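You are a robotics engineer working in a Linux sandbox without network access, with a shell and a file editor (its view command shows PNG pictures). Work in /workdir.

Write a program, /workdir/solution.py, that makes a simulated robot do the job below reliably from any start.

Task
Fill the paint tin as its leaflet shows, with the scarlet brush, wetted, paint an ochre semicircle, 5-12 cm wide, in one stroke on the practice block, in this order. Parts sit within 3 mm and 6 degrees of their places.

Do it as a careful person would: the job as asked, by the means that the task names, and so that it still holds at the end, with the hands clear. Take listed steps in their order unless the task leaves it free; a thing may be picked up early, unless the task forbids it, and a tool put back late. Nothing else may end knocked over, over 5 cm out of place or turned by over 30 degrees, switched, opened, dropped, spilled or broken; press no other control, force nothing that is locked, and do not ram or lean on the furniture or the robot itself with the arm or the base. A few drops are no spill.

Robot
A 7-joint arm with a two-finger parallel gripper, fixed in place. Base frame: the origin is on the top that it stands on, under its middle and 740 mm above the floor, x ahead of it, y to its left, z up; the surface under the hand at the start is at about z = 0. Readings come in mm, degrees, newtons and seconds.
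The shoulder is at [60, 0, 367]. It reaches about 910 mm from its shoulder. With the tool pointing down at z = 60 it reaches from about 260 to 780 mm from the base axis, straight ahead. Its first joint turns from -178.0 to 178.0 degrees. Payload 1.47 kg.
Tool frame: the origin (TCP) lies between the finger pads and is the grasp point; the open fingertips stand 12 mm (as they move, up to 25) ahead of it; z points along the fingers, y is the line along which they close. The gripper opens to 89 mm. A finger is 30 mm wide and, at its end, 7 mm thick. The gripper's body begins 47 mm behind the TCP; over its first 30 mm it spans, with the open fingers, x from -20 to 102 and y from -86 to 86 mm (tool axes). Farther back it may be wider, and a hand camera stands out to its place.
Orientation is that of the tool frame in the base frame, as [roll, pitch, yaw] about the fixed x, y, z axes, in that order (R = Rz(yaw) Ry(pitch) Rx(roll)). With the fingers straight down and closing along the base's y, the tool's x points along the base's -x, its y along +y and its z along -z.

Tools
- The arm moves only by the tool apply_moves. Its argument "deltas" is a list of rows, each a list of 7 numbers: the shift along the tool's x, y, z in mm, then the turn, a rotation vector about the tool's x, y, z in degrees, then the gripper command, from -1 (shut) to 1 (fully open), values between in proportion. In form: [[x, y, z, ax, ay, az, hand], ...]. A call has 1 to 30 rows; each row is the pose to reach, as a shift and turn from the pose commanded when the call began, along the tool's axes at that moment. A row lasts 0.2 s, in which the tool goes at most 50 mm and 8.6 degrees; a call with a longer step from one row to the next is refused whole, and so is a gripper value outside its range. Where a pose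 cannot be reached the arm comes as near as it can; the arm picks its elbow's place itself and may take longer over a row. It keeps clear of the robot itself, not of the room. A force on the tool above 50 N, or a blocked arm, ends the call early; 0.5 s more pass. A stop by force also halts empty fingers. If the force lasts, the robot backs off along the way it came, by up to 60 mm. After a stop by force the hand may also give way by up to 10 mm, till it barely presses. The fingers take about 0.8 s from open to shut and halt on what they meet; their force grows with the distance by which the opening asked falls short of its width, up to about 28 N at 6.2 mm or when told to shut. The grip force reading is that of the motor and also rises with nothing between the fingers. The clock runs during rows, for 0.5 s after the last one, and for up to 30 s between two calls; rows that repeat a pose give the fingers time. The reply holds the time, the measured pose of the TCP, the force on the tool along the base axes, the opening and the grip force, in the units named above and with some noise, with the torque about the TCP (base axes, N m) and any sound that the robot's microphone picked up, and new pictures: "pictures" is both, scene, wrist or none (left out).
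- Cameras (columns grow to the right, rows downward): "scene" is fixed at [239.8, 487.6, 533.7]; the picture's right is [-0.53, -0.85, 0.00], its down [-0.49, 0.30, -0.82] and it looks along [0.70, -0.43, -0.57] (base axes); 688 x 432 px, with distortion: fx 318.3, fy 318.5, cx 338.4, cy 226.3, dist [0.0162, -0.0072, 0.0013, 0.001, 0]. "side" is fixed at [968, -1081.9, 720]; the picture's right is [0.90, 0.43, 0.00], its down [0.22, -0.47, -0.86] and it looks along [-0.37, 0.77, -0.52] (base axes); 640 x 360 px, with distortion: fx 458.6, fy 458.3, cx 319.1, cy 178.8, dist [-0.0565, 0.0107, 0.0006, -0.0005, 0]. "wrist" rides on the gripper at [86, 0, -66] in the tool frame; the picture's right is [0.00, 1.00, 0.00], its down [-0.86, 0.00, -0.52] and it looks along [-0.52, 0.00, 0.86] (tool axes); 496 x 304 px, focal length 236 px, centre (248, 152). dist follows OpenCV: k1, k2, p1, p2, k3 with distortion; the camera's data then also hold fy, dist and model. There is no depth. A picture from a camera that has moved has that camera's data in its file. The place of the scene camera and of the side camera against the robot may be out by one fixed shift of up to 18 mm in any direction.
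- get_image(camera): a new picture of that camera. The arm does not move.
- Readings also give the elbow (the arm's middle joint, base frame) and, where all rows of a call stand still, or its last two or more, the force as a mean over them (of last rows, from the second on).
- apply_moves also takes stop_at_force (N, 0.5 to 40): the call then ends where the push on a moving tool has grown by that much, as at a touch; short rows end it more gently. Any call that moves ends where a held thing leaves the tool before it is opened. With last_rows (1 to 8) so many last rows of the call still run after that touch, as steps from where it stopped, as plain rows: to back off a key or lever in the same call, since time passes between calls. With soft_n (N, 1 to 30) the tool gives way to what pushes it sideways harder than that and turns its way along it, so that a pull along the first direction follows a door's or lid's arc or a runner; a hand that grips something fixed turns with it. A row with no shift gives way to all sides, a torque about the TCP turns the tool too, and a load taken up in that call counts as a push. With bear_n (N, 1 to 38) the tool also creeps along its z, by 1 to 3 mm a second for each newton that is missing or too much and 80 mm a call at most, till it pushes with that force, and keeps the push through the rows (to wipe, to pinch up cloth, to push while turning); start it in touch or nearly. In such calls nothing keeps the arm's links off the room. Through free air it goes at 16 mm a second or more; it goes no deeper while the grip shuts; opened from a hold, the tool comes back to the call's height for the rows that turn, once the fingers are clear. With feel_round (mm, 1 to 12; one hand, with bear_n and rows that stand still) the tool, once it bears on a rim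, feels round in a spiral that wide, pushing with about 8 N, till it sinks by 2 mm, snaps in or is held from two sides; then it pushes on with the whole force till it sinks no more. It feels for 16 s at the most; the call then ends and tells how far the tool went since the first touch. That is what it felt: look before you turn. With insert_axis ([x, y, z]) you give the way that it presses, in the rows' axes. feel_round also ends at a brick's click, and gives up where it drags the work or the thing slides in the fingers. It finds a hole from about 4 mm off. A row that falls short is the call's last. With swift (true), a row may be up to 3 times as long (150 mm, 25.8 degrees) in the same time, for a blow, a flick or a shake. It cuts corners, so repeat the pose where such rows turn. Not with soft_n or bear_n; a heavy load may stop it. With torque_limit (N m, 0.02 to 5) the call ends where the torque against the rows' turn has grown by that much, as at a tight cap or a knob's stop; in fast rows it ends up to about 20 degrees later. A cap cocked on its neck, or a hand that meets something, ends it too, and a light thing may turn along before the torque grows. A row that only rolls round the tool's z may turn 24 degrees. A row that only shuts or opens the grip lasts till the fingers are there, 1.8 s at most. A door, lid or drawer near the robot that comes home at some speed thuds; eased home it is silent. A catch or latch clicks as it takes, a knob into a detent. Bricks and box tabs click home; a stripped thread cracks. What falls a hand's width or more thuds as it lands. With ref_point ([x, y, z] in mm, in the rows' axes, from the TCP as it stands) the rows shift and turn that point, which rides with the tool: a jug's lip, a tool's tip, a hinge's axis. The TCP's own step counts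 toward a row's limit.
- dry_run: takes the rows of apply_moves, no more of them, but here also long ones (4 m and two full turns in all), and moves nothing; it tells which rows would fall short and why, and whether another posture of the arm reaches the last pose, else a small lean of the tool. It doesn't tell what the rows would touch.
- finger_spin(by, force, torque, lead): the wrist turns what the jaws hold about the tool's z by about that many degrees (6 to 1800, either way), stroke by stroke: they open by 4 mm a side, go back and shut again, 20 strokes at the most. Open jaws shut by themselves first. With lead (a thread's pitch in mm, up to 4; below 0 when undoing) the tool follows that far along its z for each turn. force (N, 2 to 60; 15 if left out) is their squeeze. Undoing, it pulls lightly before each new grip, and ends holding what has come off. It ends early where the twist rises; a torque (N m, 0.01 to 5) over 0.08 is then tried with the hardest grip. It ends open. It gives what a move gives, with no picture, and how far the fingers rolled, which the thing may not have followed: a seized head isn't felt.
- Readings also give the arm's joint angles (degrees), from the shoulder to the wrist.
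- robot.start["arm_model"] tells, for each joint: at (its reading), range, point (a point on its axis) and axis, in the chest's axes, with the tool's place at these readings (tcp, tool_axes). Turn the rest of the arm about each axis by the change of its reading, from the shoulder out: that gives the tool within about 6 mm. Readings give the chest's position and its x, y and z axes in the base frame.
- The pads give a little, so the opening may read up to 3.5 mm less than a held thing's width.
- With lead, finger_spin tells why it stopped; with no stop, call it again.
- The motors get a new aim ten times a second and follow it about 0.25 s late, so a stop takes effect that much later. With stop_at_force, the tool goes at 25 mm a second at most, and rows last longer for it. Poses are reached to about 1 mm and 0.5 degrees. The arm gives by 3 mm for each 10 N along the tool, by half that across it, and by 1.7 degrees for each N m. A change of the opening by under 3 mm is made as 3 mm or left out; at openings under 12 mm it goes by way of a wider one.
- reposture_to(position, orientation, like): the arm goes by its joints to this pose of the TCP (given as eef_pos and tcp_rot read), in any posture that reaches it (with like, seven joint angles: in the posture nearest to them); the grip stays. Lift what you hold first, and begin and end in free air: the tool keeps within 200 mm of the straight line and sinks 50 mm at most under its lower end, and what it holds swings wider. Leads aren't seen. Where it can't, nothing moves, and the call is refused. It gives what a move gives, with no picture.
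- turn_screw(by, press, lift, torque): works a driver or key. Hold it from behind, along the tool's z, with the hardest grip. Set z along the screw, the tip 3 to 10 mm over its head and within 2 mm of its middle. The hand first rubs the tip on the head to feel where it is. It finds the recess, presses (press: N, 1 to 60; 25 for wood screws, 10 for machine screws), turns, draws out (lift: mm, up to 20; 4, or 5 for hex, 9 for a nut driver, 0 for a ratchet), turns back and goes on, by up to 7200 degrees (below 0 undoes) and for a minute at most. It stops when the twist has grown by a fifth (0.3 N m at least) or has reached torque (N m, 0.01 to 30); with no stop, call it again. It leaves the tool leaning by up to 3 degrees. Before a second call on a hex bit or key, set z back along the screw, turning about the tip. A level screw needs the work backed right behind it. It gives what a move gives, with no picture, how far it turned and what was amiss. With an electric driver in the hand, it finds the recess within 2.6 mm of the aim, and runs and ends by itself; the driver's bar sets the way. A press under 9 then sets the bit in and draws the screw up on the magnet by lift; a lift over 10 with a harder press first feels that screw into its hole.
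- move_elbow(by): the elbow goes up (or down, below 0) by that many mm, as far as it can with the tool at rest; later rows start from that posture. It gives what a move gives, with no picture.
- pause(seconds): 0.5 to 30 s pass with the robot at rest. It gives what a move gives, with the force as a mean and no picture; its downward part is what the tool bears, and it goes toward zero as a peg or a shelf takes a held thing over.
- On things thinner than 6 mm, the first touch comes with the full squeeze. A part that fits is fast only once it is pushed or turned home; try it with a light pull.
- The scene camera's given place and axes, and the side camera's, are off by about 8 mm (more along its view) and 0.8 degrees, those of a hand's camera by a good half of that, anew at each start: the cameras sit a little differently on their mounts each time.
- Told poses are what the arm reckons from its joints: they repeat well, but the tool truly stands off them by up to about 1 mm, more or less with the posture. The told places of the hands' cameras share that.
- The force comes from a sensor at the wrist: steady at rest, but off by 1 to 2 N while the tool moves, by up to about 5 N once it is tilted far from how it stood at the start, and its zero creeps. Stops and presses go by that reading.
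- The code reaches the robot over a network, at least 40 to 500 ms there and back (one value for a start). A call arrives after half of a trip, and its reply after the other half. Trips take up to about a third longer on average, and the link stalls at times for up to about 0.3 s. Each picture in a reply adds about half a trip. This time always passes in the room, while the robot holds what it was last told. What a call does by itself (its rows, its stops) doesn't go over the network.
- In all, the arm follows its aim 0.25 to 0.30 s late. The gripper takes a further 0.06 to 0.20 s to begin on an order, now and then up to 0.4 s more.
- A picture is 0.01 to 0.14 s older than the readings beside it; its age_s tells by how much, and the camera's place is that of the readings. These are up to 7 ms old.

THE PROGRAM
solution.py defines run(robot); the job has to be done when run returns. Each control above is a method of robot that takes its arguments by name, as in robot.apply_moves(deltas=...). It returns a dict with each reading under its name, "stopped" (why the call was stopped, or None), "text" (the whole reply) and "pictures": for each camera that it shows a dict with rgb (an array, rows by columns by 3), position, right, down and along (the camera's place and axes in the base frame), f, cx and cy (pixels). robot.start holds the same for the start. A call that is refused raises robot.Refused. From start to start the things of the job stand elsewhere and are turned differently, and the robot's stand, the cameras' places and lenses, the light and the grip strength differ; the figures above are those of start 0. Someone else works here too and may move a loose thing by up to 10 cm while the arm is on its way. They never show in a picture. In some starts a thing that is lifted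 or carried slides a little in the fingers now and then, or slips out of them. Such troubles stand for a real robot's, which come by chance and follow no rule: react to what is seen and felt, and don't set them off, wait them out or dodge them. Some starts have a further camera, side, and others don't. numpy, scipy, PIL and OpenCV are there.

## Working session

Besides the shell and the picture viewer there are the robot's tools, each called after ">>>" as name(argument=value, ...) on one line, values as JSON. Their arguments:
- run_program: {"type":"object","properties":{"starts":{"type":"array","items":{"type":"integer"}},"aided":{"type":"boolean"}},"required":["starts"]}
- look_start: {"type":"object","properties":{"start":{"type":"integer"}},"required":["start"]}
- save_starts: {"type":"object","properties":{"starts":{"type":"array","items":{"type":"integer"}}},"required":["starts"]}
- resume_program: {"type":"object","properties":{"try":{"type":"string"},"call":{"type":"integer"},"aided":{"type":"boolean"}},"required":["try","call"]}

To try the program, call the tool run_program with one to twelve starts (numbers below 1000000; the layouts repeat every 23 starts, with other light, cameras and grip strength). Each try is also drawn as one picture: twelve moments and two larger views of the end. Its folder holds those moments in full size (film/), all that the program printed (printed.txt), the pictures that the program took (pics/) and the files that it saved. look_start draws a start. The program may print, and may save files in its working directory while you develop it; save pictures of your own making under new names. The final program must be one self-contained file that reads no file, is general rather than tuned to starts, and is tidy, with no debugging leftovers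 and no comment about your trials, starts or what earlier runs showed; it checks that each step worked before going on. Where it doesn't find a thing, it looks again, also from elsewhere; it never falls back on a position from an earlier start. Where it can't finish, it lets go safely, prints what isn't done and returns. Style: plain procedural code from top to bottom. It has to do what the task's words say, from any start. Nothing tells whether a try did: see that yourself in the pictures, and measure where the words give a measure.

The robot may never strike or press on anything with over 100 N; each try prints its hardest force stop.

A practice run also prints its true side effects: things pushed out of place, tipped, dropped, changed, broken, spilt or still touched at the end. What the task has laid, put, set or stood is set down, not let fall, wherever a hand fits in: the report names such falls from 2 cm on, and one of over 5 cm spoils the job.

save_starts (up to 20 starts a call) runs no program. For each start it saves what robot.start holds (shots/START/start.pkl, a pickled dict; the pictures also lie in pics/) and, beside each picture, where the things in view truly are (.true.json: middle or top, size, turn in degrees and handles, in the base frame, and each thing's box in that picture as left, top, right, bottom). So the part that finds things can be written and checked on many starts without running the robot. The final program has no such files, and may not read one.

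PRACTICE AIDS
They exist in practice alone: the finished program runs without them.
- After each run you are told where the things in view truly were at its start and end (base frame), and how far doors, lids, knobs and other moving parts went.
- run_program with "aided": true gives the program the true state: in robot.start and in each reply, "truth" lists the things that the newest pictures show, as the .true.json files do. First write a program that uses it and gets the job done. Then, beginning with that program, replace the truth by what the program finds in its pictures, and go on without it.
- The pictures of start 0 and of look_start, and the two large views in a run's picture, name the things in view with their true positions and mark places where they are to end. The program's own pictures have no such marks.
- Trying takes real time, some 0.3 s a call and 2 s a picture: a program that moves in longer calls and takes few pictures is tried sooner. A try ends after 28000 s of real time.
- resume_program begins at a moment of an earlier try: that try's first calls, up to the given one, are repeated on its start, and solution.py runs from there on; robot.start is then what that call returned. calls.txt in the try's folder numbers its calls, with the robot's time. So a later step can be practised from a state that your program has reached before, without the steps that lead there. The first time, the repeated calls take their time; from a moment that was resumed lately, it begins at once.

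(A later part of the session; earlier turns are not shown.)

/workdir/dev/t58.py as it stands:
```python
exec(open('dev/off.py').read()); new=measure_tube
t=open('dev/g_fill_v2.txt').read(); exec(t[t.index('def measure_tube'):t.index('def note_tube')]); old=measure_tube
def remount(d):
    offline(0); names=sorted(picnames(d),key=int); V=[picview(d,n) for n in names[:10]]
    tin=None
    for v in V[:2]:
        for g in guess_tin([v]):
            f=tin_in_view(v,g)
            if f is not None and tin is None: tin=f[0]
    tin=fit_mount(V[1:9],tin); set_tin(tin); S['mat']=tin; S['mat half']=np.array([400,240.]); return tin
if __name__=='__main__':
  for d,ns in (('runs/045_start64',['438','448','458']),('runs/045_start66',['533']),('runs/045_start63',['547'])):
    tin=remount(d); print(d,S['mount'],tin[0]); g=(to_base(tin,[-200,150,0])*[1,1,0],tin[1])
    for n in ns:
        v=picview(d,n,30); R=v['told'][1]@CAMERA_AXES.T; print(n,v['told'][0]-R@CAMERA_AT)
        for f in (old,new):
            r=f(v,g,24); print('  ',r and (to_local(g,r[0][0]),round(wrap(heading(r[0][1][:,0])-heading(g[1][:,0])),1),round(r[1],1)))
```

>>> run_program(starts=[86,92,93,94,95,96,97,98,99,100,101,102])

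```text
start 86: the program ran to its end; ended at 2839 s after 1474 calls; force stops 0; side effects: none; picture: runs/074_start86/film.png
truly, at the start (base frame, mm): studio paint tin middle [509.0, -184.0, 17.0], turned -45.0 degrees; lemon yellow whole pan middle [415.0, -227.0, 6.0], turned 38.0 degrees; yellow ochre whole pan middle [341.0, -147.0, 14.0], turned -83.0 degrees; orange whole pan middle [555.0, 91.0, 18.0], turned -176.0 degrees; cadmium red whole pan middle [397.0, 31.0, 18.0], turned 126.0 degrees; rose whole pan middle [366.0, -57.0, 18.0], turned -82.0 degrees; violet whole pan middle [286.0, -24.0, 18.0], turned 152.0 degrees; cobalt blue whole pan middle [453.0, 168.0, 18.0], turned 57.0 degrees; turquoise whole pan middle [236.0, -140.0, 6.0], turned 132.0 degrees; sap green whole pan middle [493.0, -352.0, 6.0], turned -107.0 degrees; burnt umber whole pan middle [218.0, -206.0, 6.0], turned 137.0 degrees; lamp black whole pan middle [288.0, 47.0, 18.0], turned 88.0 degrees; chinese white whole pan middle [513.0, 130.0, 18.0], turned -176.0 degrees; travel brush tube middle [474.0, 64.0, 24.0], turned -45.0 degrees; scarlet brush middle [767.0, -315.0, 27.0], turned 135.0 degrees; practice block middle [647.0, -336.0, 16.0], turned -45.0 degrees
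truly, at the end (base frame, mm): studio paint tin middle [509.0, -184.0, 17.0], turned -45.0 degrees; lemon yellow whole pan middle [491.0, -116.0, 22.0], turned 135.0 degrees; yellow ochre whole pan middle [510.0, -133.0, 22.0], turned 135.0 degrees; orange whole pan middle [525.0, -150.0, 22.0], turned -45.0 degrees; cadmium red whole pan middle [542.0, -167.0, 22.0], turned -45.0 degrees; rose whole pan middle [559.0, -184.0, 22.0], turned -45.0 degrees; violet whole pan middle [576.0, -201.0, 22.0], turned 135.0 degrees; cobalt blue whole pan middle [460.0, -149.0, 22.0], turned 135.0 degrees; turquoise whole pan middle [476.0, -166.0, 22.0], turned -45.0 degrees; sap green whole pan middle [492.0, -182.0, 22.0], turned -45.0 degrees; burnt umber whole pan middle [510.0, -199.0, 22.0], turned 135.0 degrees; lamp black whole pan middle [526.0, -216.0, 22.0], turned -45.0 degrees; chinese white whole pan middle [544.0, -233.0, 22.0], turned 135.0 degrees; travel brush tube middle [475.0, -216.0, 20.0], turned -45.0 degrees; scarlet brush middle [769.0, -316.0, 27.0], turned -137.0 degrees; practice block middle [647.0, -336.0, 16.0], turned -45.0 degrees
Trying again: a pan was not found
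Trying again: a pan was not found
Trying again: a pan was not found
Trying again: a pan was not found
The tin is filled and the semicircle is painted.

start 92: the program ran to its end; ended at 1186 s after 570 calls; force stops 0; side effects: none; picture: runs/074_start92/film.png
truly, at the start (base frame, mm): studio paint tin middle [501.0, -149.0, 17.0], turned -45.0 degrees; lemon yellow whole pan middle [238.0, 6.0, 18.0], turned -120.0 degrees; yellow ochre whole pan middle [226.0, 84.0, 18.0], turned 141.0 degrees; orange whole pan middle [423.0, 45.0, 18.0], turned -73.0 degrees; cadmium red whole pan middle [348.0, 174.0, 18.0], turned 84.0 degrees; rose whole pan middle [233.0, -52.0, 6.0], turned 75.0 degrees; violet whole pan middle [253.0, -119.0, 6.0], turned -110.0 degrees; cobalt blue whole pan middle [371.0, 127.0, 18.0], turned -123.0 degrees; turquoise whole pan middle [346.0, -29.0, 18.0], turned -84.0 degrees; sap green whole pan middle [408.0, -73.0, 18.0], turned -130.0 degrees; burnt umber whole pan middle [418.0, -207.0, 6.0], turned 23.0 degrees; lamp black whole pan middle [482.0, -267.0, 6.0], turned -143.0 degrees; chinese white whole pan middle [644.0, 14.0, 18.0], turned 107.0 degrees; travel brush tube middle [468.0, 99.0, 24.0], turned -45.0 degrees; scarlet brush middle [759.0, -281.0, 27.0], turned 135.0 degrees; practice block middle [638.0, -302.0, 16.0], turned -45.0 degrees
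truly, at the end (base frame, mm): studio paint tin middle [501.0, -149.0, 17.0], turned -45.0 degrees; lemon yellow whole pan middle [484.0, -81.0, 22.0], turned -46.0 degrees; yellow ochre whole pan middle [502.0, -98.0, 22.0], turned -46.0 degrees; orange whole pan middle [518.0, -115.0, 22.0], turned -45.0 degrees; cadmium red whole pan middle [534.0, -132.0, 22.0], turned -45.0 degrees; rose whole pan middle [552.0, -150.0, 22.0], turned 135.0 degrees; violet whole pan middle [568.0, -166.0, 22.0], turned -46.0 degrees; cobalt blue whole pan middle [452.0, -113.0, 22.0], turned -46.0 degrees; turquoise whole pan middle [468.0, -130.0, 22.0], turned -45.0 degrees; sap green whole pan middle [485.0, -148.0, 22.0], turned -46.0 degrees; burnt umber whole pan middle [502.0, -164.0, 22.0], turned -45.0 degrees; lamp black whole pan middle [518.0, -181.0, 22.0], turned -46.0 degrees; chinese white whole pan middle [536.0, -199.0, 22.0], turned 134.0 degrees; travel brush tube middle [468.0, -180.0, 20.0], turned -45.0 degrees; scarlet brush middle [759.0, -281.0, 27.0], turned -137.0 degrees; practice block middle [638.0, -302.0, 16.0], turned -45.0 degrees
Trying again: the fingers did not shut on the thing
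Trying again: the pan did not show as it was
Trying again: the arm stopped on its way (the held thing left the tool; the commanded pose is now the measured one)
The tin is filled and the semicircle is painted.

start 93: the program ran to its end; ended at 921 s after 495 calls; force stops 0; side effects: none; picture: runs/074_start93/film.png
truly, at the start (base frame, mm): studio paint tin middle [490.0, 230.0, 17.0], turned 0.0 degrees; lemon yellow whole pan middle [285.0, 69.0, 6.0], turned 3.0 degrees; yellow ochre whole pan middle [175.0, 28.0, 6.0], turned -94.0 degrees; orange whole pan middle [516.0, 447.0, 18.0], turned -37.0 degrees; cadmium red whole pan middle [254.0, 426.0, 18.0], turned -70.0 degrees; rose whole pan middle [158.0, 193.0, 18.0], turned 166.0 degrees; violet whole pan middle [276.0, 250.0, 18.0], turned -150.0 degrees; cobalt blue whole pan middle [190.0, 420.0, 18.0], turned -53.0 degrees; turquoise whole pan middle [224.0, 256.0, 18.0], turned 140.0 degrees; sap green whole pan middle [363.0, 257.0, 18.0], turned 170.0 degrees; burnt umber whole pan middle [191.0, 138.0, 14.0], turned 6.0 degrees; lamp black whole pan middle [509.0, 129.0, 12.0], turned -28.0 degrees; chinese white whole pan middle [373.0, 408.0, 18.0], turned 90.0 degrees; travel brush tube middle [290.0, 380.0, 24.0], turned 0.0 degrees; scarlet brush middle [765.0, 320.0, 27.0], turned 180.0 degrees; practice block middle [695.0, 220.0, 16.0], turned 0.0 degrees
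truly, at the end (base frame, mm): studio paint tin middle [490.0, 230.0, 17.0], turned 0.0 degrees; lemon yellow whole pan middle [431.0, 266.0, 22.0], turned -180.0 degrees; yellow ochre whole pan middle [454.0, 266.0, 22.0], turned 0.0 degrees; orange whole pan middle [478.0, 266.0, 22.0], turned -180.0 degrees; cadmium red whole pan middle [502.0, 267.0, 22.0], turned 180.0 degrees; rose whole pan middle [526.0, 266.0, 22.0], turned 180.0 degrees; violet whole pan middle [550.0, 266.0, 22.0], turned -180.0 degrees; cobalt blue whole pan middle [430.0, 220.0, 22.0], turned 0.0 degrees; turquoise whole pan middle [454.0, 220.0, 22.0], turned 180.0 degrees; sap green whole pan middle [479.0, 221.0, 22.0], turned 180.0 degrees; burnt umber whole pan middle [502.0, 220.0, 22.0], turned -179.0 degrees; lamp black whole pan middle [525.0, 220.0, 22.0], turned -180.0 degrees; chinese white whole pan middle [549.0, 220.0, 22.0], turned -180.0 degrees; travel brush tube middle [489.0, 185.0, 20.0], turned 0.0 degrees; scarlet brush middle [767.0, 319.0, 27.0], turned 177.0 degrees; practice block middle [695.0, 220.0, 16.0], turned 0.0 degrees
Trying again: the fingers met something on the way down
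Trying again: the pan did not show as it was
The tin is filled and the semicircle is painted.

start 94: the program ran to its end; ended at 1208 s after 520 calls; force stops 0; side effects: none; picture: runs/074_start94/film.png
truly, at the start (base frame, mm): studio paint tin middle [490.0, 230.0, 17.0], turned 0.0 degrees; lemon yellow whole pan middle [389.0, 127.0, 6.0], turned 126.0 degrees; yellow ochre whole pan middle [165.0, 206.0, 18.0], turned 116.0 degrees; orange whole pan middle [450.0, 475.0, 13.0], turned -22.0 degrees; cadmium red whole pan middle [193.0, 417.0, 18.0], turned 153.0 degrees; rose whole pan middle [169.0, 153.0, 18.0], turned -171.0 degrees; violet whole pan middle [568.0, 135.0, 13.0], turned 155.0 degrees; cobalt blue whole pan middle [245.0, 424.0, 18.0], turned -46.0 degrees; turquoise whole pan middle [119.0, 257.0, 18.0], turned -43.0 degrees; sap green whole pan middle [236.0, 217.0, 18.0], turned 142.0 degrees; burnt umber whole pan middle [297.0, 122.0, 10.0], turned 122.0 degrees; lamp black whole pan middle [235.0, 134.0, 13.0], turned 141.0 degrees; chinese white whole pan middle [367.0, 345.0, 18.0], turned -120.0 degrees; travel brush tube middle [290.0, 380.0, 24.0], turned 0.0 degrees; scarlet brush middle [765.0, 320.0, 27.0], turned 180.0 degrees; practice block middle [695.0, 220.0, 16.0], turned 0.0 degrees
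truly, at the end (base frame, mm): studio paint tin middle [490.0, 230.0, 17.0], turned 0.0 degrees; lemon yellow whole pan middle [431.0, 267.0, 22.0], turned 179.0 degrees; yellow ochre whole pan middle [455.0, 267.0, 22.0], turned 0.0 degrees; orange whole pan middle [478.0, 266.0, 22.0], turned 180.0 degrees; cadmium red whole pan middle [502.0, 266.0, 22.0], turned 0.0 degrees; rose whole pan middle [526.0, 267.0, 22.0], turned 180.0 degrees; violet whole pan middle [550.0, 266.0, 22.0], turned -180.0 degrees; cobalt blue whole pan middle [431.0, 221.0, 22.0], turned 180.0 degrees; turquoise whole pan middle [455.0, 221.0, 22.0], turned 180.0 degrees; sap green whole pan middle [479.0, 221.0, 22.0], turned -180.0 degrees; burnt umber whole pan middle [502.0, 221.0, 22.0], turned 0.0 degrees; lamp black whole pan middle [526.0, 221.0, 22.0], turned 0.0 degrees; chinese white whole pan middle [550.0, 221.0, 22.0], turned 180.0 degrees; travel brush tube middle [491.0, 184.0, 21.0], turned 0.0 degrees; scarlet brush middle [767.0, 320.0, 27.0], turned 178.0 degrees; practice block middle [695.0, 220.0, 16.0], turned 0.0 degrees
Trying again: the arm stopped on its way (the held thing left the tool; the commanded pose is now the measured one)
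The tin is filled and the semicircle is painted.

start 95: the program ran to its end; ended at 1142 s after 541 calls; force stops 0; side effects: none; picture: runs/074_start95/film.png
truly, at the start (base frame, mm): studio paint tin middle [230.0, 360.0, 17.0], turned -90.0 degrees; lemon yellow whole pan middle [247.0, 553.0, 18.0], turned 79.0 degrees; yellow ochre whole pan middle [129.0, 636.0, 11.0], turned 50.0 degrees; orange whole pan middle [454.0, 579.0, 18.0], turned 126.0 degrees; cadmium red whole pan middle [281.0, 724.0, 18.0], turned -98.0 degrees; rose whole pan middle [63.0, 560.0, 6.0], turned 177.0 degrees; violet whole pan middle [200.0, 514.0, 18.0], turned 165.0 degrees; cobalt blue whole pan middle [331.0, 706.0, 18.0], turned 2.0 degrees; turquoise whole pan middle [222.0, 743.0, 18.0], turned -116.0 degrees; sap green whole pan middle [150.0, 493.0, 18.0], turned -147.0 degrees; burnt umber whole pan middle [200.0, 678.0, 18.0], turned 47.0 degrees; lamp black whole pan middle [127.0, 692.0, 6.0], turned 170.0 degrees; chinese white whole pan middle [469.0, 382.0, 16.0], turned -119.0 degrees; travel brush tube middle [380.0, 560.0, 24.0], turned -90.0 degrees; scarlet brush middle [320.0, 85.0, 27.0], turned 90.0 degrees; practice block middle [220.0, 155.0, 16.0], turned -90.0 degrees
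truly, at the end (base frame, mm): studio paint tin middle [230.0, 360.0, 17.0], turned -90.0 degrees; lemon yellow whole pan middle [265.0, 419.0, 22.0], turned 90.0 degrees; yellow ochre whole pan middle [265.0, 396.0, 22.0], turned -90.0 degrees; orange whole pan middle [265.0, 372.0, 22.0], turned 90.0 degrees; cadmium red whole pan middle [266.0, 348.0, 22.0], turned 90.0 degrees; rose whole pan middle [266.0, 324.0, 22.0], turned 90.0 degrees; violet whole pan middle [266.0, 301.0, 22.0], turned 90.0 degrees; cobalt blue whole pan middle [220.0, 419.0, 22.0], turned 90.0 degrees; turquoise whole pan middle [220.0, 396.0, 22.0], turned -90.0 degrees; sap green whole pan middle [219.0, 372.0, 22.0], turned -90.0 degrees; burnt umber whole pan middle [219.0, 348.0, 22.0], turned 90.0 degrees; lamp black whole pan middle [220.0, 324.0, 22.0], turned 90.0 degrees; chinese white whole pan middle [220.0, 300.0, 22.0], turned 90.0 degrees; travel brush tube middle [183.0, 360.0, 20.0], turned -90.0 degrees; scarlet brush middle [321.0, 82.0, 27.0], turned 90.0 degrees; practice block middle [220.0, 155.0, 16.0], turned -90.0 degrees
The tin is filled and the semicircle is painted.

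start 96: the program ran to its end; ended at 968 s after 482 calls; force stops 0; side effects: none; picture: runs/074_start96/film.png
truly, at the start (base frame, mm): studio paint tin middle [227.0, 415.0, 17.0], turned -91.0 degrees; lemon yellow whole pan middle [150.0, 785.0, 18.0], turned 30.0 degrees; yellow ochre whole pan middle [213.0, 551.0, 18.0], turned 108.0 degrees; orange whole pan middle [431.0, 302.0, 18.0], turned -9.0 degrees; cadmium red whole pan middle [276.0, 562.0, 18.0], turned 91.0 degrees; rose whole pan middle [148.0, 558.0, 18.0], turned 40.0 degrees; violet whole pan middle [253.0, 784.0, 18.0], turned -153.0 degrees; cobalt blue whole pan middle [416.0, 664.0, 18.0], turned 106.0 degrees; turquoise whole pan middle [130.0, 707.0, 10.0], turned 166.0 degrees; sap green whole pan middle [245.0, 687.0, 18.0], turned 178.0 degrees; burnt umber whole pan middle [224.0, 600.0, 18.0], turned -64.0 degrees; lamp black whole pan middle [131.0, 502.0, 12.0], turned -51.0 degrees; chinese white whole pan middle [447.0, 559.0, 18.0], turned -12.0 degrees; travel brush tube middle [380.0, 613.0, 24.0], turned -91.0 degrees; scarlet brush middle [313.0, 139.0, 27.0], turned 89.0 degrees; practice block middle [214.0, 210.0, 16.0], turned -91.0 degrees
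truly, at the end (base frame, mm): studio paint tin middle [227.0, 415.0, 17.0], turned -91.0 degrees; lemon yellow whole pan middle [264.0, 474.0, 22.0], turned 89.0 degrees; yellow ochre whole pan middle [263.0, 451.0, 22.0], turned 89.0 degrees; orange whole pan middle [263.0, 427.0, 22.0], turned 89.0 degrees; cadmium red whole pan middle [263.0, 403.0, 22.0], turned -91.0 degrees; rose whole pan middle [263.0, 379.0, 22.0], turned -91.0 degrees; violet whole pan middle [262.0, 355.0, 22.0], turned -90.0 degrees; cobalt blue whole pan middle [218.0, 475.0, 22.0], turned 89.0 degrees; turquoise whole pan middle [218.0, 451.0, 22.0], turned 89.0 degrees; sap green whole pan middle [217.0, 427.0, 22.0], turned 89.0 degrees; burnt umber whole pan middle [217.0, 403.0, 22.0], turned 89.0 degrees; lamp black whole pan middle [216.0, 380.0, 22.0], turned -91.0 degrees; chinese white whole pan middle [216.0, 356.0, 22.0], turned 89.0 degrees; travel brush tube middle [181.0, 416.0, 20.0], turned -91.0 degrees; scarlet brush middle [313.0, 139.0, 27.0], turned 89.0 degrees; practice block middle [214.0, 210.0, 16.0], turned -91.0 degrees
The tin is filled and the semicircle is painted.

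start 97: the program ran to its end; ended at 997 s after 516 calls; force stops 0; side effects: none; picture: runs/074_start97/film.png
truly, at the start (base frame, mm): studio paint tin middle [230.0, 360.0, 17.0], turned -90.0 degrees; lemon yellow whole pan middle [251.0, 739.0, 18.0], turned 38.0 degrees; yellow ochre whole pan middle [154.0, 731.0, 18.0], turned 0.0 degrees; orange whole pan middle [469.0, 553.0, 16.0], turned -110.0 degrees; cadmium red whole pan middle [377.0, 730.0, 18.0], turned -1.0 degrees; rose whole pan middle [242.0, 632.0, 18.0], turned -14.0 degrees; violet whole pan middle [259.0, 516.0, 18.0], turned -14.0 degrees; cobalt blue whole pan middle [330.0, 724.0, 18.0], turned 67.0 degrees; turquoise whole pan middle [131.0, 684.0, 6.0], turned 175.0 degrees; sap green whole pan middle [129.0, 611.0, 12.0], turned 66.0 degrees; burnt umber whole pan middle [104.0, 542.0, 6.0], turned -125.0 degrees; lamp black whole pan middle [135.0, 415.0, 13.0], turned -83.0 degrees; chinese white whole pan middle [405.0, 475.0, 18.0], turned -86.0 degrees; travel brush tube middle [380.0, 560.0, 24.0], turned -90.0 degrees; scarlet brush middle [320.0, 85.0, 27.0], turned 90.0 degrees; practice block middle [220.0, 155.0, 16.0], turned -90.0 degrees
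truly, at the end (base frame, mm): studio paint tin middle [230.0, 360.0, 17.0], turned -90.0 degrees; lemon yellow whole pan middle [265.0, 419.0, 22.0], turned -90.0 degrees; yellow ochre whole pan middle [265.0, 395.0, 22.0], turned -90.0 degrees; orange whole pan middle [265.0, 372.0, 22.0], turned -90.0 degrees; cadmium red whole pan middle [265.0, 348.0, 22.0], turned -90.0 degrees; rose whole pan middle [265.0, 324.0, 22.0], turned -90.0 degrees; violet whole pan middle [265.0, 300.0, 22.0], turned -89.0 degrees; cobalt blue whole pan middle [219.0, 419.0, 22.0], turned 90.0 degrees; turquoise whole pan middle [219.0, 395.0, 22.0], turned -90.0 degrees; sap green whole pan middle [219.0, 371.0, 22.0], turned 90.0 degrees; burnt umber whole pan middle [219.0, 347.0, 22.0], turned 90.0 degrees; lamp black whole pan middle [220.0, 324.0, 22.0], turned -90.0 degrees; chinese white whole pan middle [219.0, 301.0, 22.0], turned -90.0 degrees; travel brush tube middle [183.0, 361.0, 20.0], turned -90.0 degrees; scarlet brush middle [319.0, 82.0, 27.0], turned 90.0 degrees; practice block middle [220.0, 155.0, 16.0], turned -90.0 degrees
The tin is filled and the semicircle is painted.

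start 98: the program ran to its end; ended at 924 s after 468 calls; force stops 0; side effects: none; picture: runs/074_start98/film.png
truly, at the start (base frame, mm): studio paint tin middle [429.0, 81.0, 17.0], turned -134.0 degrees; lemon yellow whole pan middle [584.0, 229.0, 18.0], turned 117.0 degrees; yellow ochre whole pan middle [404.0, 208.0, 10.0], turned -54.0 degrees; orange whole pan middle [667.0, 13.0, 18.0], turned -162.0 degrees; cadmium red whole pan middle [766.0, 237.0, 18.0], turned 23.0 degrees; rose whole pan middle [565.0, 276.0, 18.0], turned 74.0 degrees; violet whole pan middle [391.0, 416.0, 6.0], turned -81.0 degrees; cobalt blue whole pan middle [762.0, 127.0, 18.0], turned 119.0 degrees; turquoise whole pan middle [460.0, 274.0, 6.0], turned -47.0 degrees; sap green whole pan middle [522.0, 191.0, 18.0], turned -131.0 degrees; burnt umber whole pan middle [642.0, 351.0, 18.0], turned 94.0 degrees; lamp black whole pan middle [585.0, 323.0, 18.0], turned 103.0 degrees; chinese white whole pan middle [645.0, 138.0, 18.0], turned 146.0 degrees; travel brush tube middle [677.0, 120.0, 24.0], turned -134.0 degrees; scarlet brush middle [303.0, -179.0, 27.0], turned 46.0 degrees; practice block middle [280.0, -59.0, 16.0], turned -134.0 degrees
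truly, at the end (base frame, mm): studio paint tin middle [429.0, 81.0, 17.0], turned -134.0 degrees; lemon yellow whole pan middle [496.0, 99.0, 22.0], turned 46.0 degrees; yellow ochre whole pan middle [480.0, 82.0, 22.0], turned -134.0 degrees; orange whole pan middle [463.0, 64.0, 22.0], turned -134.0 degrees; cadmium red whole pan middle [447.0, 47.0, 22.0], turned -134.0 degrees; rose whole pan middle [430.0, 30.0, 22.0], turned 46.0 degrees; violet whole pan middle [414.0, 13.0, 22.0], turned 46.0 degrees; cobalt blue whole pan middle [464.0, 131.0, 22.0], turned 46.0 degrees; turquoise whole pan middle [447.0, 114.0, 22.0], turned -134.0 degrees; sap green whole pan middle [430.0, 97.0, 22.0], turned -134.0 degrees; burnt umber whole pan middle [414.0, 79.0, 22.0], turned -134.0 degrees; lamp black whole pan middle [396.0, 62.0, 22.0], turned 46.0 degrees; chinese white whole pan middle [380.0, 45.0, 22.0], turned -134.0 degrees; travel brush tube middle [396.0, 112.0, 20.0], turned -134.0 degrees; scarlet brush middle [303.0, -178.0, 27.0], turned 46.0 degrees; practice block middle [280.0, -59.0, 16.0], turned -134.0 degrees
Trying again: the pan did not show as it was
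Trying again: the pan did not show as it was
The tin is filled and the semicircle is painted.

start 99: the program ran to its end; ended at 972 s after 498 calls; force stops 0; side effects: none; picture: runs/074_start99/film.png
truly, at the start (base frame, mm): studio paint tin middle [490.0, 230.0, 17.0], turned 0.0 degrees; lemon yellow whole pan middle [270.0, 94.0, 6.0], turned 146.0 degrees; yellow ochre whole pan middle [231.0, 245.0, 18.0], turned -6.0 degrees; orange whole pan middle [550.0, 456.0, 18.0], turned 172.0 degrees; cadmium red whole pan middle [99.0, 302.0, 18.0], turned -133.0 degrees; rose whole pan middle [130.0, 235.0, 18.0], turned -179.0 degrees; violet whole pan middle [328.0, 232.0, 18.0], turned -49.0 degrees; cobalt blue whole pan middle [124.0, 383.0, 18.0], turned 116.0 degrees; turquoise whole pan middle [208.0, 159.0, 18.0], turned -116.0 degrees; sap green whole pan middle [394.0, 128.0, 6.0], turned -166.0 degrees; burnt umber whole pan middle [181.0, 6.0, 6.0], turned 122.0 degrees; lamp black whole pan middle [346.0, 129.0, 6.0], turned -112.0 degrees; chinese white whole pan middle [278.0, 474.0, 13.0], turned 1.0 degrees; travel brush tube middle [290.0, 380.0, 24.0], turned 0.0 degrees; scarlet brush middle [765.0, 320.0, 27.0], turned 180.0 degrees; practice block middle [695.0, 220.0, 16.0], turned 0.0 degrees
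truly, at the end (base frame, mm): studio paint tin middle [489.0, 229.0, 17.0], turned 0.0 degrees; lemon yellow whole pan middle [429.0, 265.0, 22.0], turned 180.0 degrees; yellow ochre whole pan middle [454.0, 265.0, 22.0], turned 0.0 degrees; orange whole pan middle [477.0, 265.0, 22.0], turned 180.0 degrees; cadmium red whole pan middle [501.0, 265.0, 22.0], turned 0.0 degrees; rose whole pan middle [524.0, 265.0, 22.0], turned 180.0 degrees; violet whole pan middle [548.0, 265.0, 22.0], turned 0.0 degrees; cobalt blue whole pan middle [429.0, 219.0, 22.0], turned 180.0 degrees; turquoise whole pan middle [454.0, 219.0, 22.0], turned 0.0 degrees; sap green whole pan middle [477.0, 219.0, 22.0], turned 0.0 degrees; burnt umber whole pan middle [501.0, 219.0, 22.0], turned -180.0 degrees; lamp black whole pan middle [525.0, 219.0, 22.0], turned 180.0 degrees; chinese white whole pan middle [548.0, 219.0, 22.0], turned -180.0 degrees; travel brush tube middle [488.0, 184.0, 20.0], turned 0.0 degrees; scarlet brush middle [766.0, 318.0, 27.0], turned -178.0 degrees; practice block middle [695.0, 220.0, 16.0], turned 0.0 degrees
The tin is filled and the semicircle is painted.

start 100: the program ran to its end; ended at 1039 s after 510 calls; force stops 0; side effects: none; picture: runs/074_start100/film.png
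truly, at the start (base frame, mm): studio paint tin middle [423.0, 85.0, 17.0], turned -136.0 degrees; lemon yellow whole pan middle [437.0, 427.0, 6.0], turned 162.0 degrees; yellow ochre whole pan middle [674.0, 398.0, 18.0], turned 101.0 degrees; orange whole pan middle [648.0, 163.0, 18.0], turned 66.0 degrees; cadmium red whole pan middle [753.0, 227.0, 18.0], turned 7.0 degrees; rose whole pan middle [427.0, 368.0, 6.0], turned 51.0 degrees; violet whole pan middle [225.0, 142.0, 6.0], turned 143.0 degrees; cobalt blue whole pan middle [677.0, 250.0, 18.0], turned 151.0 degrees; turquoise whole pan middle [643.0, 350.0, 18.0], turned -146.0 degrees; sap green whole pan middle [414.0, 218.0, 6.0], turned 54.0 degrees; burnt umber whole pan middle [494.0, 468.0, 6.0], turned -148.0 degrees; lamp black whole pan middle [712.0, 347.0, 18.0], turned -98.0 degrees; chinese white whole pan middle [515.0, -120.0, 18.0], turned 88.0 degrees; travel brush tube middle [671.0, 116.0, 24.0], turned -136.0 degrees; scarlet brush middle [288.0, -171.0, 27.0], turned 44.0 degrees; practice block middle [269.0, -51.0, 16.0], turned -136.0 degrees
truly, at the end (base frame, mm): studio paint tin middle [423.0, 85.0, 17.0], turned -136.0 degrees; lemon yellow whole pan middle [490.0, 101.0, 22.0], turned 44.0 degrees; yellow ochre whole pan middle [474.0, 84.0, 22.0], turned -136.0 degrees; orange whole pan middle [456.0, 67.0, 22.0], turned 44.0 degrees; cadmium red whole pan middle [439.0, 51.0, 22.0], turned -136.0 degrees; rose whole pan middle [422.0, 34.0, 22.0], turned -136.0 degrees; violet whole pan middle [405.0, 17.0, 22.0], turned 44.0 degrees; cobalt blue whole pan middle [459.0, 133.0, 22.0], turned -136.0 degrees; turquoise whole pan middle [442.0, 117.0, 22.0],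 turned -136.0 degrees; sap green whole pan middle [424.0, 100.0, 22.0], turned 44.0 degrees; burnt umber whole pan middle [407.0, 83.0, 22.0], turned 44.0 degrees; lamp black whole pan middle [390.0, 67.0, 22.0], turned 44.0 degrees; chinese white whole pan middle [374.0, 51.0, 22.0], turned 44.0 degrees; travel brush tube middle [391.0, 118.0, 21.0], turned -136.0 degrees; scarlet brush middle [288.0, -171.0, 27.0], turned 44.0 degrees; practice block middle [269.0, -51.0, 16.0], turned -136.0 degrees
Trying again: the pan did not show as it was
Trying again: the pan did not show as it was
The tin is filled and the semicircle is painted.

start 101: the program ran to its end; ended at 790 s after 417 calls; force stops 0; side effects: none; picture: runs/074_start101/film.png
truly, at the start (base frame, mm): studio paint tin middle [230.0, 310.0, 17.0], turned -90.0 degrees; lemon yellow whole pan middle [154.0, 492.0, 18.0], turned -86.0 degrees; yellow ochre whole pan middle [205.0, 689.0, 18.0], turned -49.0 degrees; orange whole pan middle [452.0, 306.0, 18.0], turned -17.0 degrees; cadmium red whole pan middle [343.0, 601.0, 18.0], turned -24.0 degrees; rose whole pan middle [131.0, 641.0, 12.0], turned -126.0 degrees; violet whole pan middle [251.0, 442.0, 18.0], turned -94.0 degrees; cobalt blue whole pan middle [301.0, 680.0, 18.0], turned -172.0 degrees; turquoise whole pan middle [86.0, 504.0, 6.0], turned -45.0 degrees; sap green whole pan middle [219.0, 524.0, 18.0], turned -82.0 degrees; burnt umber whole pan middle [256.0, 672.0, 18.0], turned 4.0 degrees; lamp black whole pan middle [245.0, 608.0, 18.0], turned -112.0 degrees; chinese white whole pan middle [429.0, 519.0, 18.0], turned -16.0 degrees; travel brush tube middle [380.0, 510.0, 24.0],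 turned -90.0 degrees; scarlet brush middle [320.0, 35.0, 27.0], turned 90.0 degrees; practice block middle [220.0, 105.0, 16.0], turned -90.0 degrees
truly, at the end (base frame, mm): studio paint tin middle [230.0, 310.0, 17.0], turned -90.0 degrees; lemon yellow whole pan middle [265.0, 370.0, 22.0], turned -90.0 degrees; yellow ochre whole pan middle [266.0, 346.0, 22.0], turned -90.0 degrees; orange whole pan middle [265.0, 322.0, 22.0], turned -90.0 degrees; cadmium red whole pan middle [265.0, 299.0, 22.0], turned 90.0 degrees; rose whole pan middle [265.0, 275.0, 22.0], turned -90.0 degrees; violet whole pan middle [266.0, 251.0, 22.0], turned 91.0 degrees; cobalt blue whole pan middle [219.0, 370.0, 22.0], turned 90.0 degrees; turquoise whole pan middle [219.0, 346.0, 22.0], turned -90.0 degrees; sap green whole pan middle [219.0, 322.0, 22.0], turned -90.0 degrees; burnt umber whole pan middle [219.0, 299.0, 22.0], turned 90.0 degrees; lamp black whole pan middle [220.0, 275.0, 22.0], turned 90.0 degrees; chinese white whole pan middle [219.0, 250.0, 22.0], turned -90.0 degrees; travel brush tube middle [184.0, 310.0, 21.0], turned -90.0 degrees; scarlet brush middle [319.0, 36.0, 27.0], turned 90.0 degrees; practice block middle [220.0, 105.0, 16.0], turned -90.0 degrees
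The tin is filled and the semicircle is painted.

start 102: the program ran to its end; ended at 998 s after 507 calls; force stops 0; side effects: none; picture: runs/074_start102/film.png
truly, at the start (base frame, mm): studio paint tin middle [469.0, 195.0, 17.0], turned -136.0 degrees; lemon yellow whole pan middle [662.0, 419.0, 18.0], turned -168.0 degrees; yellow ochre whole pan middle [511.0, 460.0, 6.0], turned -31.0 degrees; orange whole pan middle [644.0, 164.0, 18.0], turned -49.0 degrees; cadmium red whole pan middle [718.0, 300.0, 18.0], turned -71.0 degrees; rose whole pan middle [550.0, 397.0, 15.0], turned 32.0 degrees; violet whole pan middle [398.0, 261.0, 12.0], turned 72.0 degrees; cobalt blue whole pan middle [805.0, 321.0, 18.0], turned -1.0 degrees; turquoise whole pan middle [555.0, 297.0, 18.0], turned 31.0 degrees; sap green whole pan middle [712.0, 456.0, 18.0], turned -3.0 degrees; burnt umber whole pan middle [575.0, 339.0, 18.0], turned -90.0 degrees; lamp black whole pan middle [509.0, 327.0, 18.0], turned -25.0 degrees; chinese white whole pan middle [731.0, 145.0, 18.0], turned -174.0 degrees; travel brush tube middle [718.0, 225.0, 24.0], turned -136.0 degrees; scarlet brush middle [332.0, -60.0, 27.0], turned 44.0 degrees; practice block middle [314.0, 61.0, 16.0], turned -136.0 degrees
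truly, at the end (base frame, mm): studio paint tin middle [470.0, 196.0, 17.0], turned -136.0 degrees; lemon yellow whole pan middle [538.0, 210.0, 22.0], turned -136.0 degrees; yellow ochre whole pan middle [521.0, 194.0, 22.0], turned -136.0 degrees; orange whole pan middle [504.0, 178.0, 22.0], turned 44.0 degrees; cadmium red whole pan middle [486.0, 161.0, 22.0], turned 44.0 degrees; rose whole pan middle [469.0, 145.0, 22.0], turned -136.0 degrees; violet whole pan middle [452.0, 129.0, 22.0], turned 44.0 degrees; cobalt blue whole pan middle [507.0, 244.0, 22.0], turned 44.0 degrees; turquoise whole pan middle [489.0, 228.0, 22.0], turned 44.0 degrees; sap green whole pan middle [472.0, 211.0, 22.0], turned -137.0 degrees; burnt umber whole pan middle [455.0, 195.0, 22.0], turned 44.0 degrees; lamp black whole pan middle [437.0, 178.0, 22.0], turned -136.0 degrees; chinese white whole pan middle [420.0, 162.0, 22.0], turned 44.0 degrees; travel brush tube middle [438.0, 229.0, 21.0], turned -136.0 degrees; scarlet brush middle [334.0, -57.0, 27.0], turned 44.0 degrees; practice block middle [314.0, 61.0, 16.0], turned -136.0 degrees
The tin is filled and the semicircle is painted.
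```

```bash
cd /workdir && python3 dev/review.py 074
```

```text
86 figures (w x h mm): [(79.0, 47.5), (76.0, 48.0)] rgb [238. 160.  56.]
92 figures (w x h mm): [(76.5, 50.5)] rgb [175. 124.  34.]
93 figures (w x h mm): [(74.5, 43.0)] rgb [181. 155.  89.]
94 figures (w x h mm): [(78.5, 47.0)] rgb [171. 116.  31.]
95 figures (w x h mm): [(18.5, 16.0), (77.5, 49.0), (26.0, 19.5)] rgb [194. 141.  48.]
96 figures (w x h mm): [(77.0, 47.5)] rgb [209. 164.  66.]
97 figures (w x h mm): [(76.0, 47.5)] rgb [215. 178.  90.]
98 figures (w x h mm): [(79.5, 47.5)] rgb [220. 142.  32.]
99 figures (w x h mm): [(78.0, 48.5)] rgb [162. 107.  31.]
100 figures (w x h mm): [(78.5, 47.5)] rgb [188. 132.  63.]
101 figures (w x h mm): [(76.5, 48.5)] rgb [203. 145.  49.]
102 figures (w x h mm): [(79.5, 48.0)] rgb [173. 113.  24.]
```

View /workdir/v/a.png

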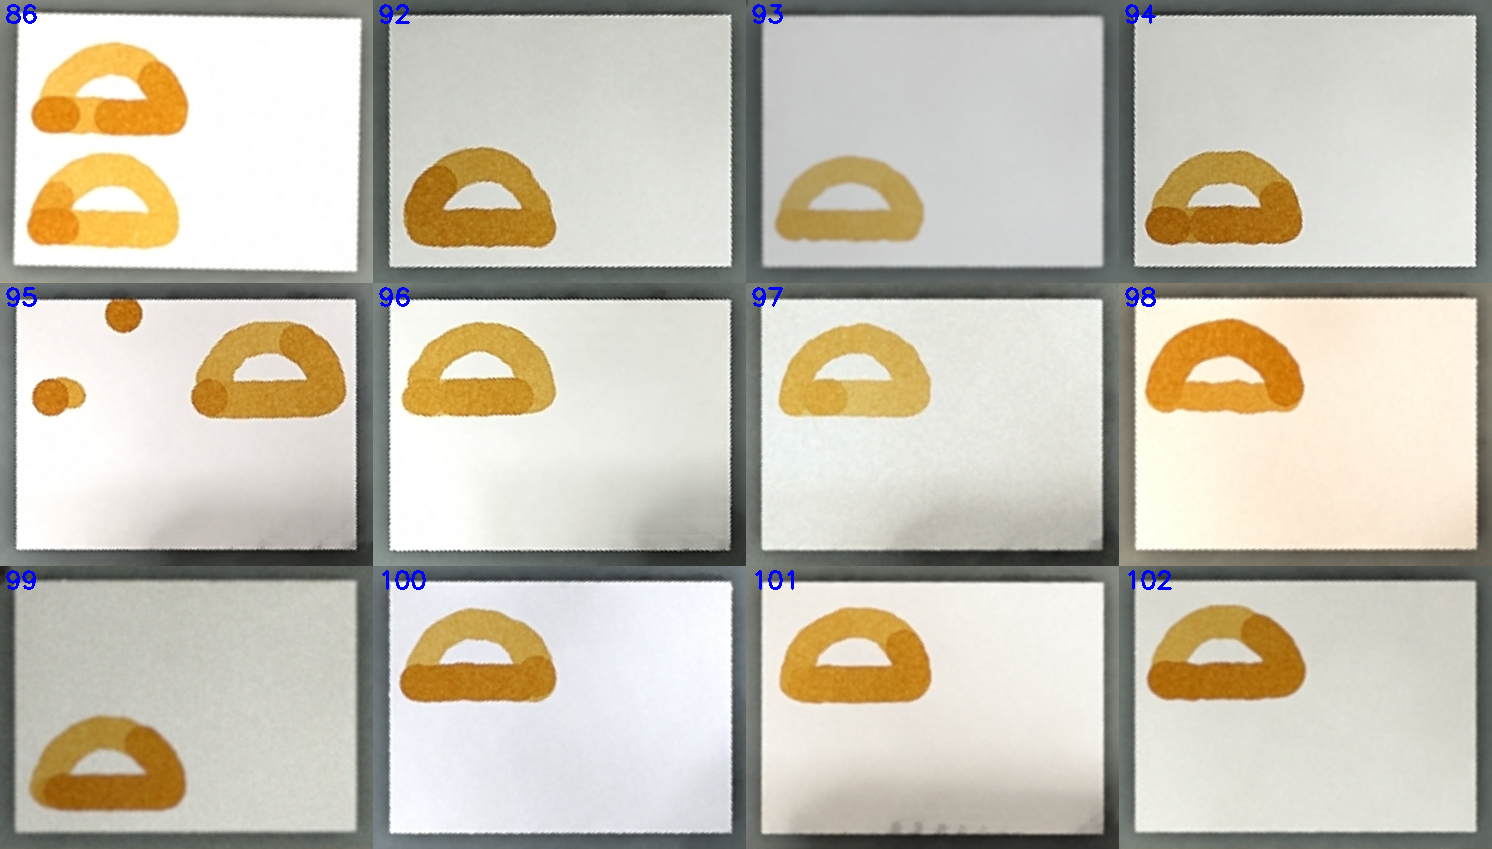

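View /workdir/v/b.png

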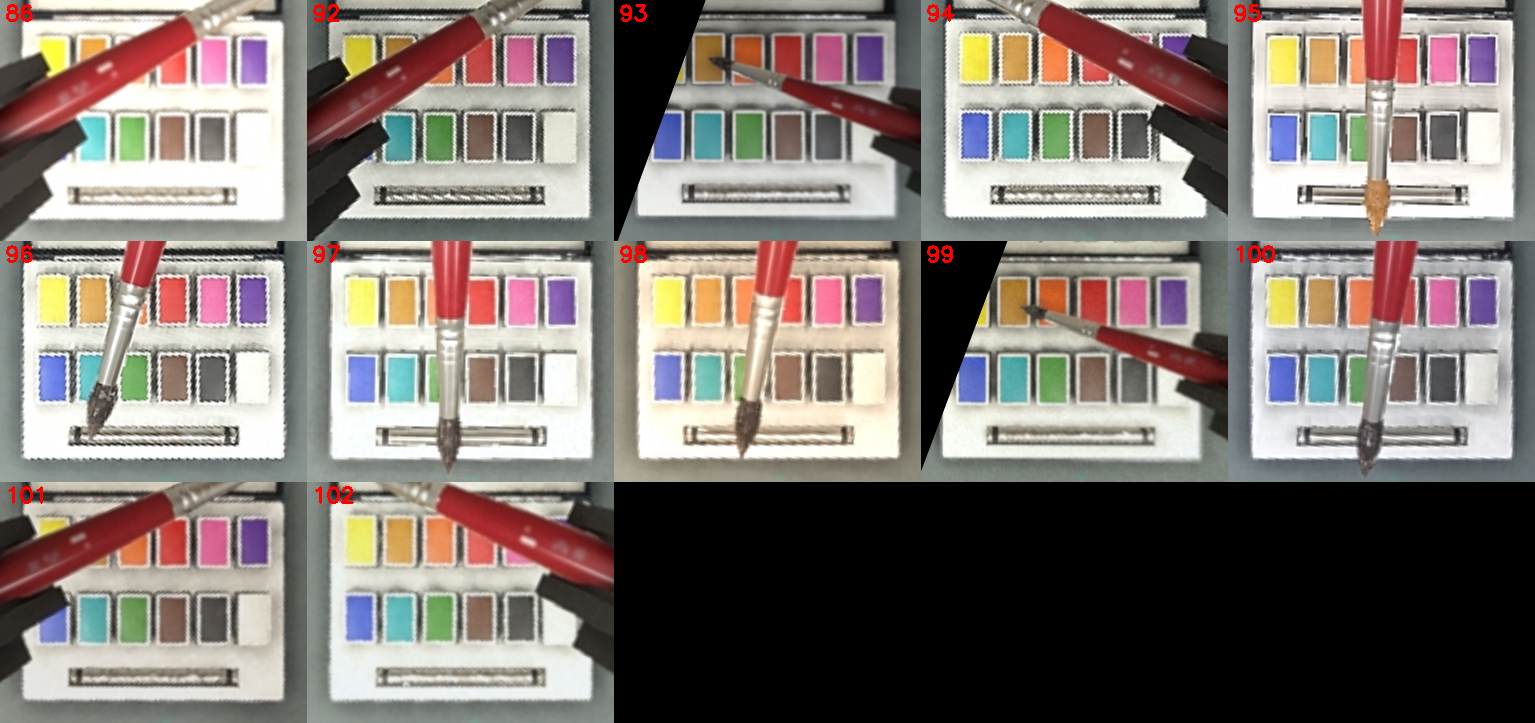

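```bash
cd /workdir && tail -150 runs/074_start95/calls.txt | cut -c1-170 | head -150
```

```text
392 795.7 s apply_moves
393 797.0 s apply_moves
394 798.4 s apply_moves
395 799.4 s apply_moves
396 800.9 s apply_moves
397 803.4 s reposture_to
398 805.8 s reposture_to
399 806.8 s apply_moves
400 808.1 s apply_moves
401 810.5 s apply_moves
402 812.1 s apply_moves
403 813.7 s apply_moves
404 816.2 s reposture_to
405 818.6 s reposture_to
406 819.5 s apply_moves
407 820.9 s apply_moves
408 825.5 s apply_moves
409 826.7 s apply_moves
410 827.8 s apply_moves
411 830.2 s apply_moves
412 831.8 s apply_moves
413 833.1 s apply_moves
414 834.1 s apply_moves
415 838.5 s reposture_to
416 839.4 s apply_moves
417 841.2 s apply_moves
418 842.7 s reposture_to
419 844.4 s reposture_to
420 845.3 s apply_moves
421 846.9 s apply_moves
422 849.0 s apply_moves
423 850.6 s apply_moves
424 852.2 s apply_moves
425 853.9 s reposture_to
426 855.6 s reposture_to
427 856.6 s apply_moves
428 857.9 s apply_moves
429 862.9 s apply_moves
430 864.2 s apply_moves
431 865.5 s apply_moves
432 867.1 s apply_moves
433 868.1 s apply_moves
434 870.8 s reposture_to
435 873.0 s reposture_to
436 874.0 s apply_moves
437 876.3 s reposture_to
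438 877.6 s reposture_to
439 878.5 s apply_moves
440 881.1 s reposture_to
441 882.8 s apply_moves
442 896.5 s apply_moves
443 898.5 s reposture_to
444 900.5 s reposture_to
445 901.5 s apply_moves
446 903.4 s apply_moves
447 905.7 s apply_moves
448 907.5 s apply_moves
449 909.1 s apply_moves
450 913.2 s reposture_to
451 915.6 s apply_moves
452 919.6 s apply_moves
453 921.2 s apply_moves
454 923.4 s reposture_to
455 925.0 s reposture_to
456 926.2 s apply_moves
457 929.3 s apply_moves
458 931.5 s pause
459 933.8 s apply_moves
460 935.6 s reposture_to
461 936.9 s reposture_to
462 937.9 s apply_moves
463 941.1 s reposture_to
464 942.1 s apply_moves
465 943.4 s apply_moves
466 947.5 s apply_moves
467 953.3 s apply_moves
468 959.0 s apply_moves
469 964.4 s apply_moves
470 966.0 s apply_moves
471 968.4 s reposture_to
472 969.8 s reposture_to
473 971.5 s apply_moves
474 975.0 s reposture_to
475 977.6 s apply_moves
476 979.4 s apply_moves
477 982.0 s reposture_to
478 983.9 s apply_moves
479 989.1 s apply_moves
480 990.8 s apply_moves
481 992.1 s apply_moves
482 994.0 s apply_moves
483 996.3 s reposture_to
484 998.4 s reposture_to
485 999.4 s apply_moves
486 1001.3 s apply_moves
487 1002.4 s reposture_to
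488 1003.3 s apply_moves
489 1005.1 s reposture_to
490 1006.1 s apply_moves
491 1008.4 s reposture_to
492 1009.7 s reposture_to
493 1010.7 s apply_moves
494 1012.6 s reposture_to
495 1013.6 s apply_moves
496 1032.9 s apply_moves
497 1035.3 s reposture_to
498 1036.3 s apply_moves
499 1038.0 s apply_moves
500 1040.4 s apply_moves
501 1042.2 s apply_moves
502 1043.7 s apply_moves
503 1047.4 s reposture_to
504 1049.8 s apply_moves
505 1053.8 s apply_moves
506 1055.3 s apply_moves
507 1057.5 s reposture_to
508 1059.1 s reposture_to
509 1060.3 s apply_moves
510 1063.4 s apply_moves
511 1065.7 s pause
512 1067.9 s apply_moves
513 1069.6 s reposture_to
514 1071.0 s reposture_to
515 1072.0 s apply_moves
516 1075.3 s reposture_to
517 1076.3 s apply_moves
518 1077.5 s apply_moves
519 1081.3 s apply_moves
520 1087.1 s apply_moves
521 1092.9 s apply_moves
522 1098.2 s apply_moves
523 1099.8 s apply_moves
524 1101.5 s reposture_to
525 1103.1 s reposture_to
526 1104.1 s apply_moves
527 1107.1 s reposture_to
528 1115.8 s apply_moves
529 1117.5 s apply_moves
530 1118.9 s reposture_to
531 1120.1 s apply_moves
532 1125.2 s apply_moves
533 1126.8 s apply_moves
534 1128.2 s apply_moves
535 1130.3 s apply_moves
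536 1132.6 s reposture_to
537 1134.7 s reposture_to
538 1135.7 s apply_moves
539 1138.0 s reposture_to
540 1139.0 s apply_moves
541 1141.8 s apply_moves
```

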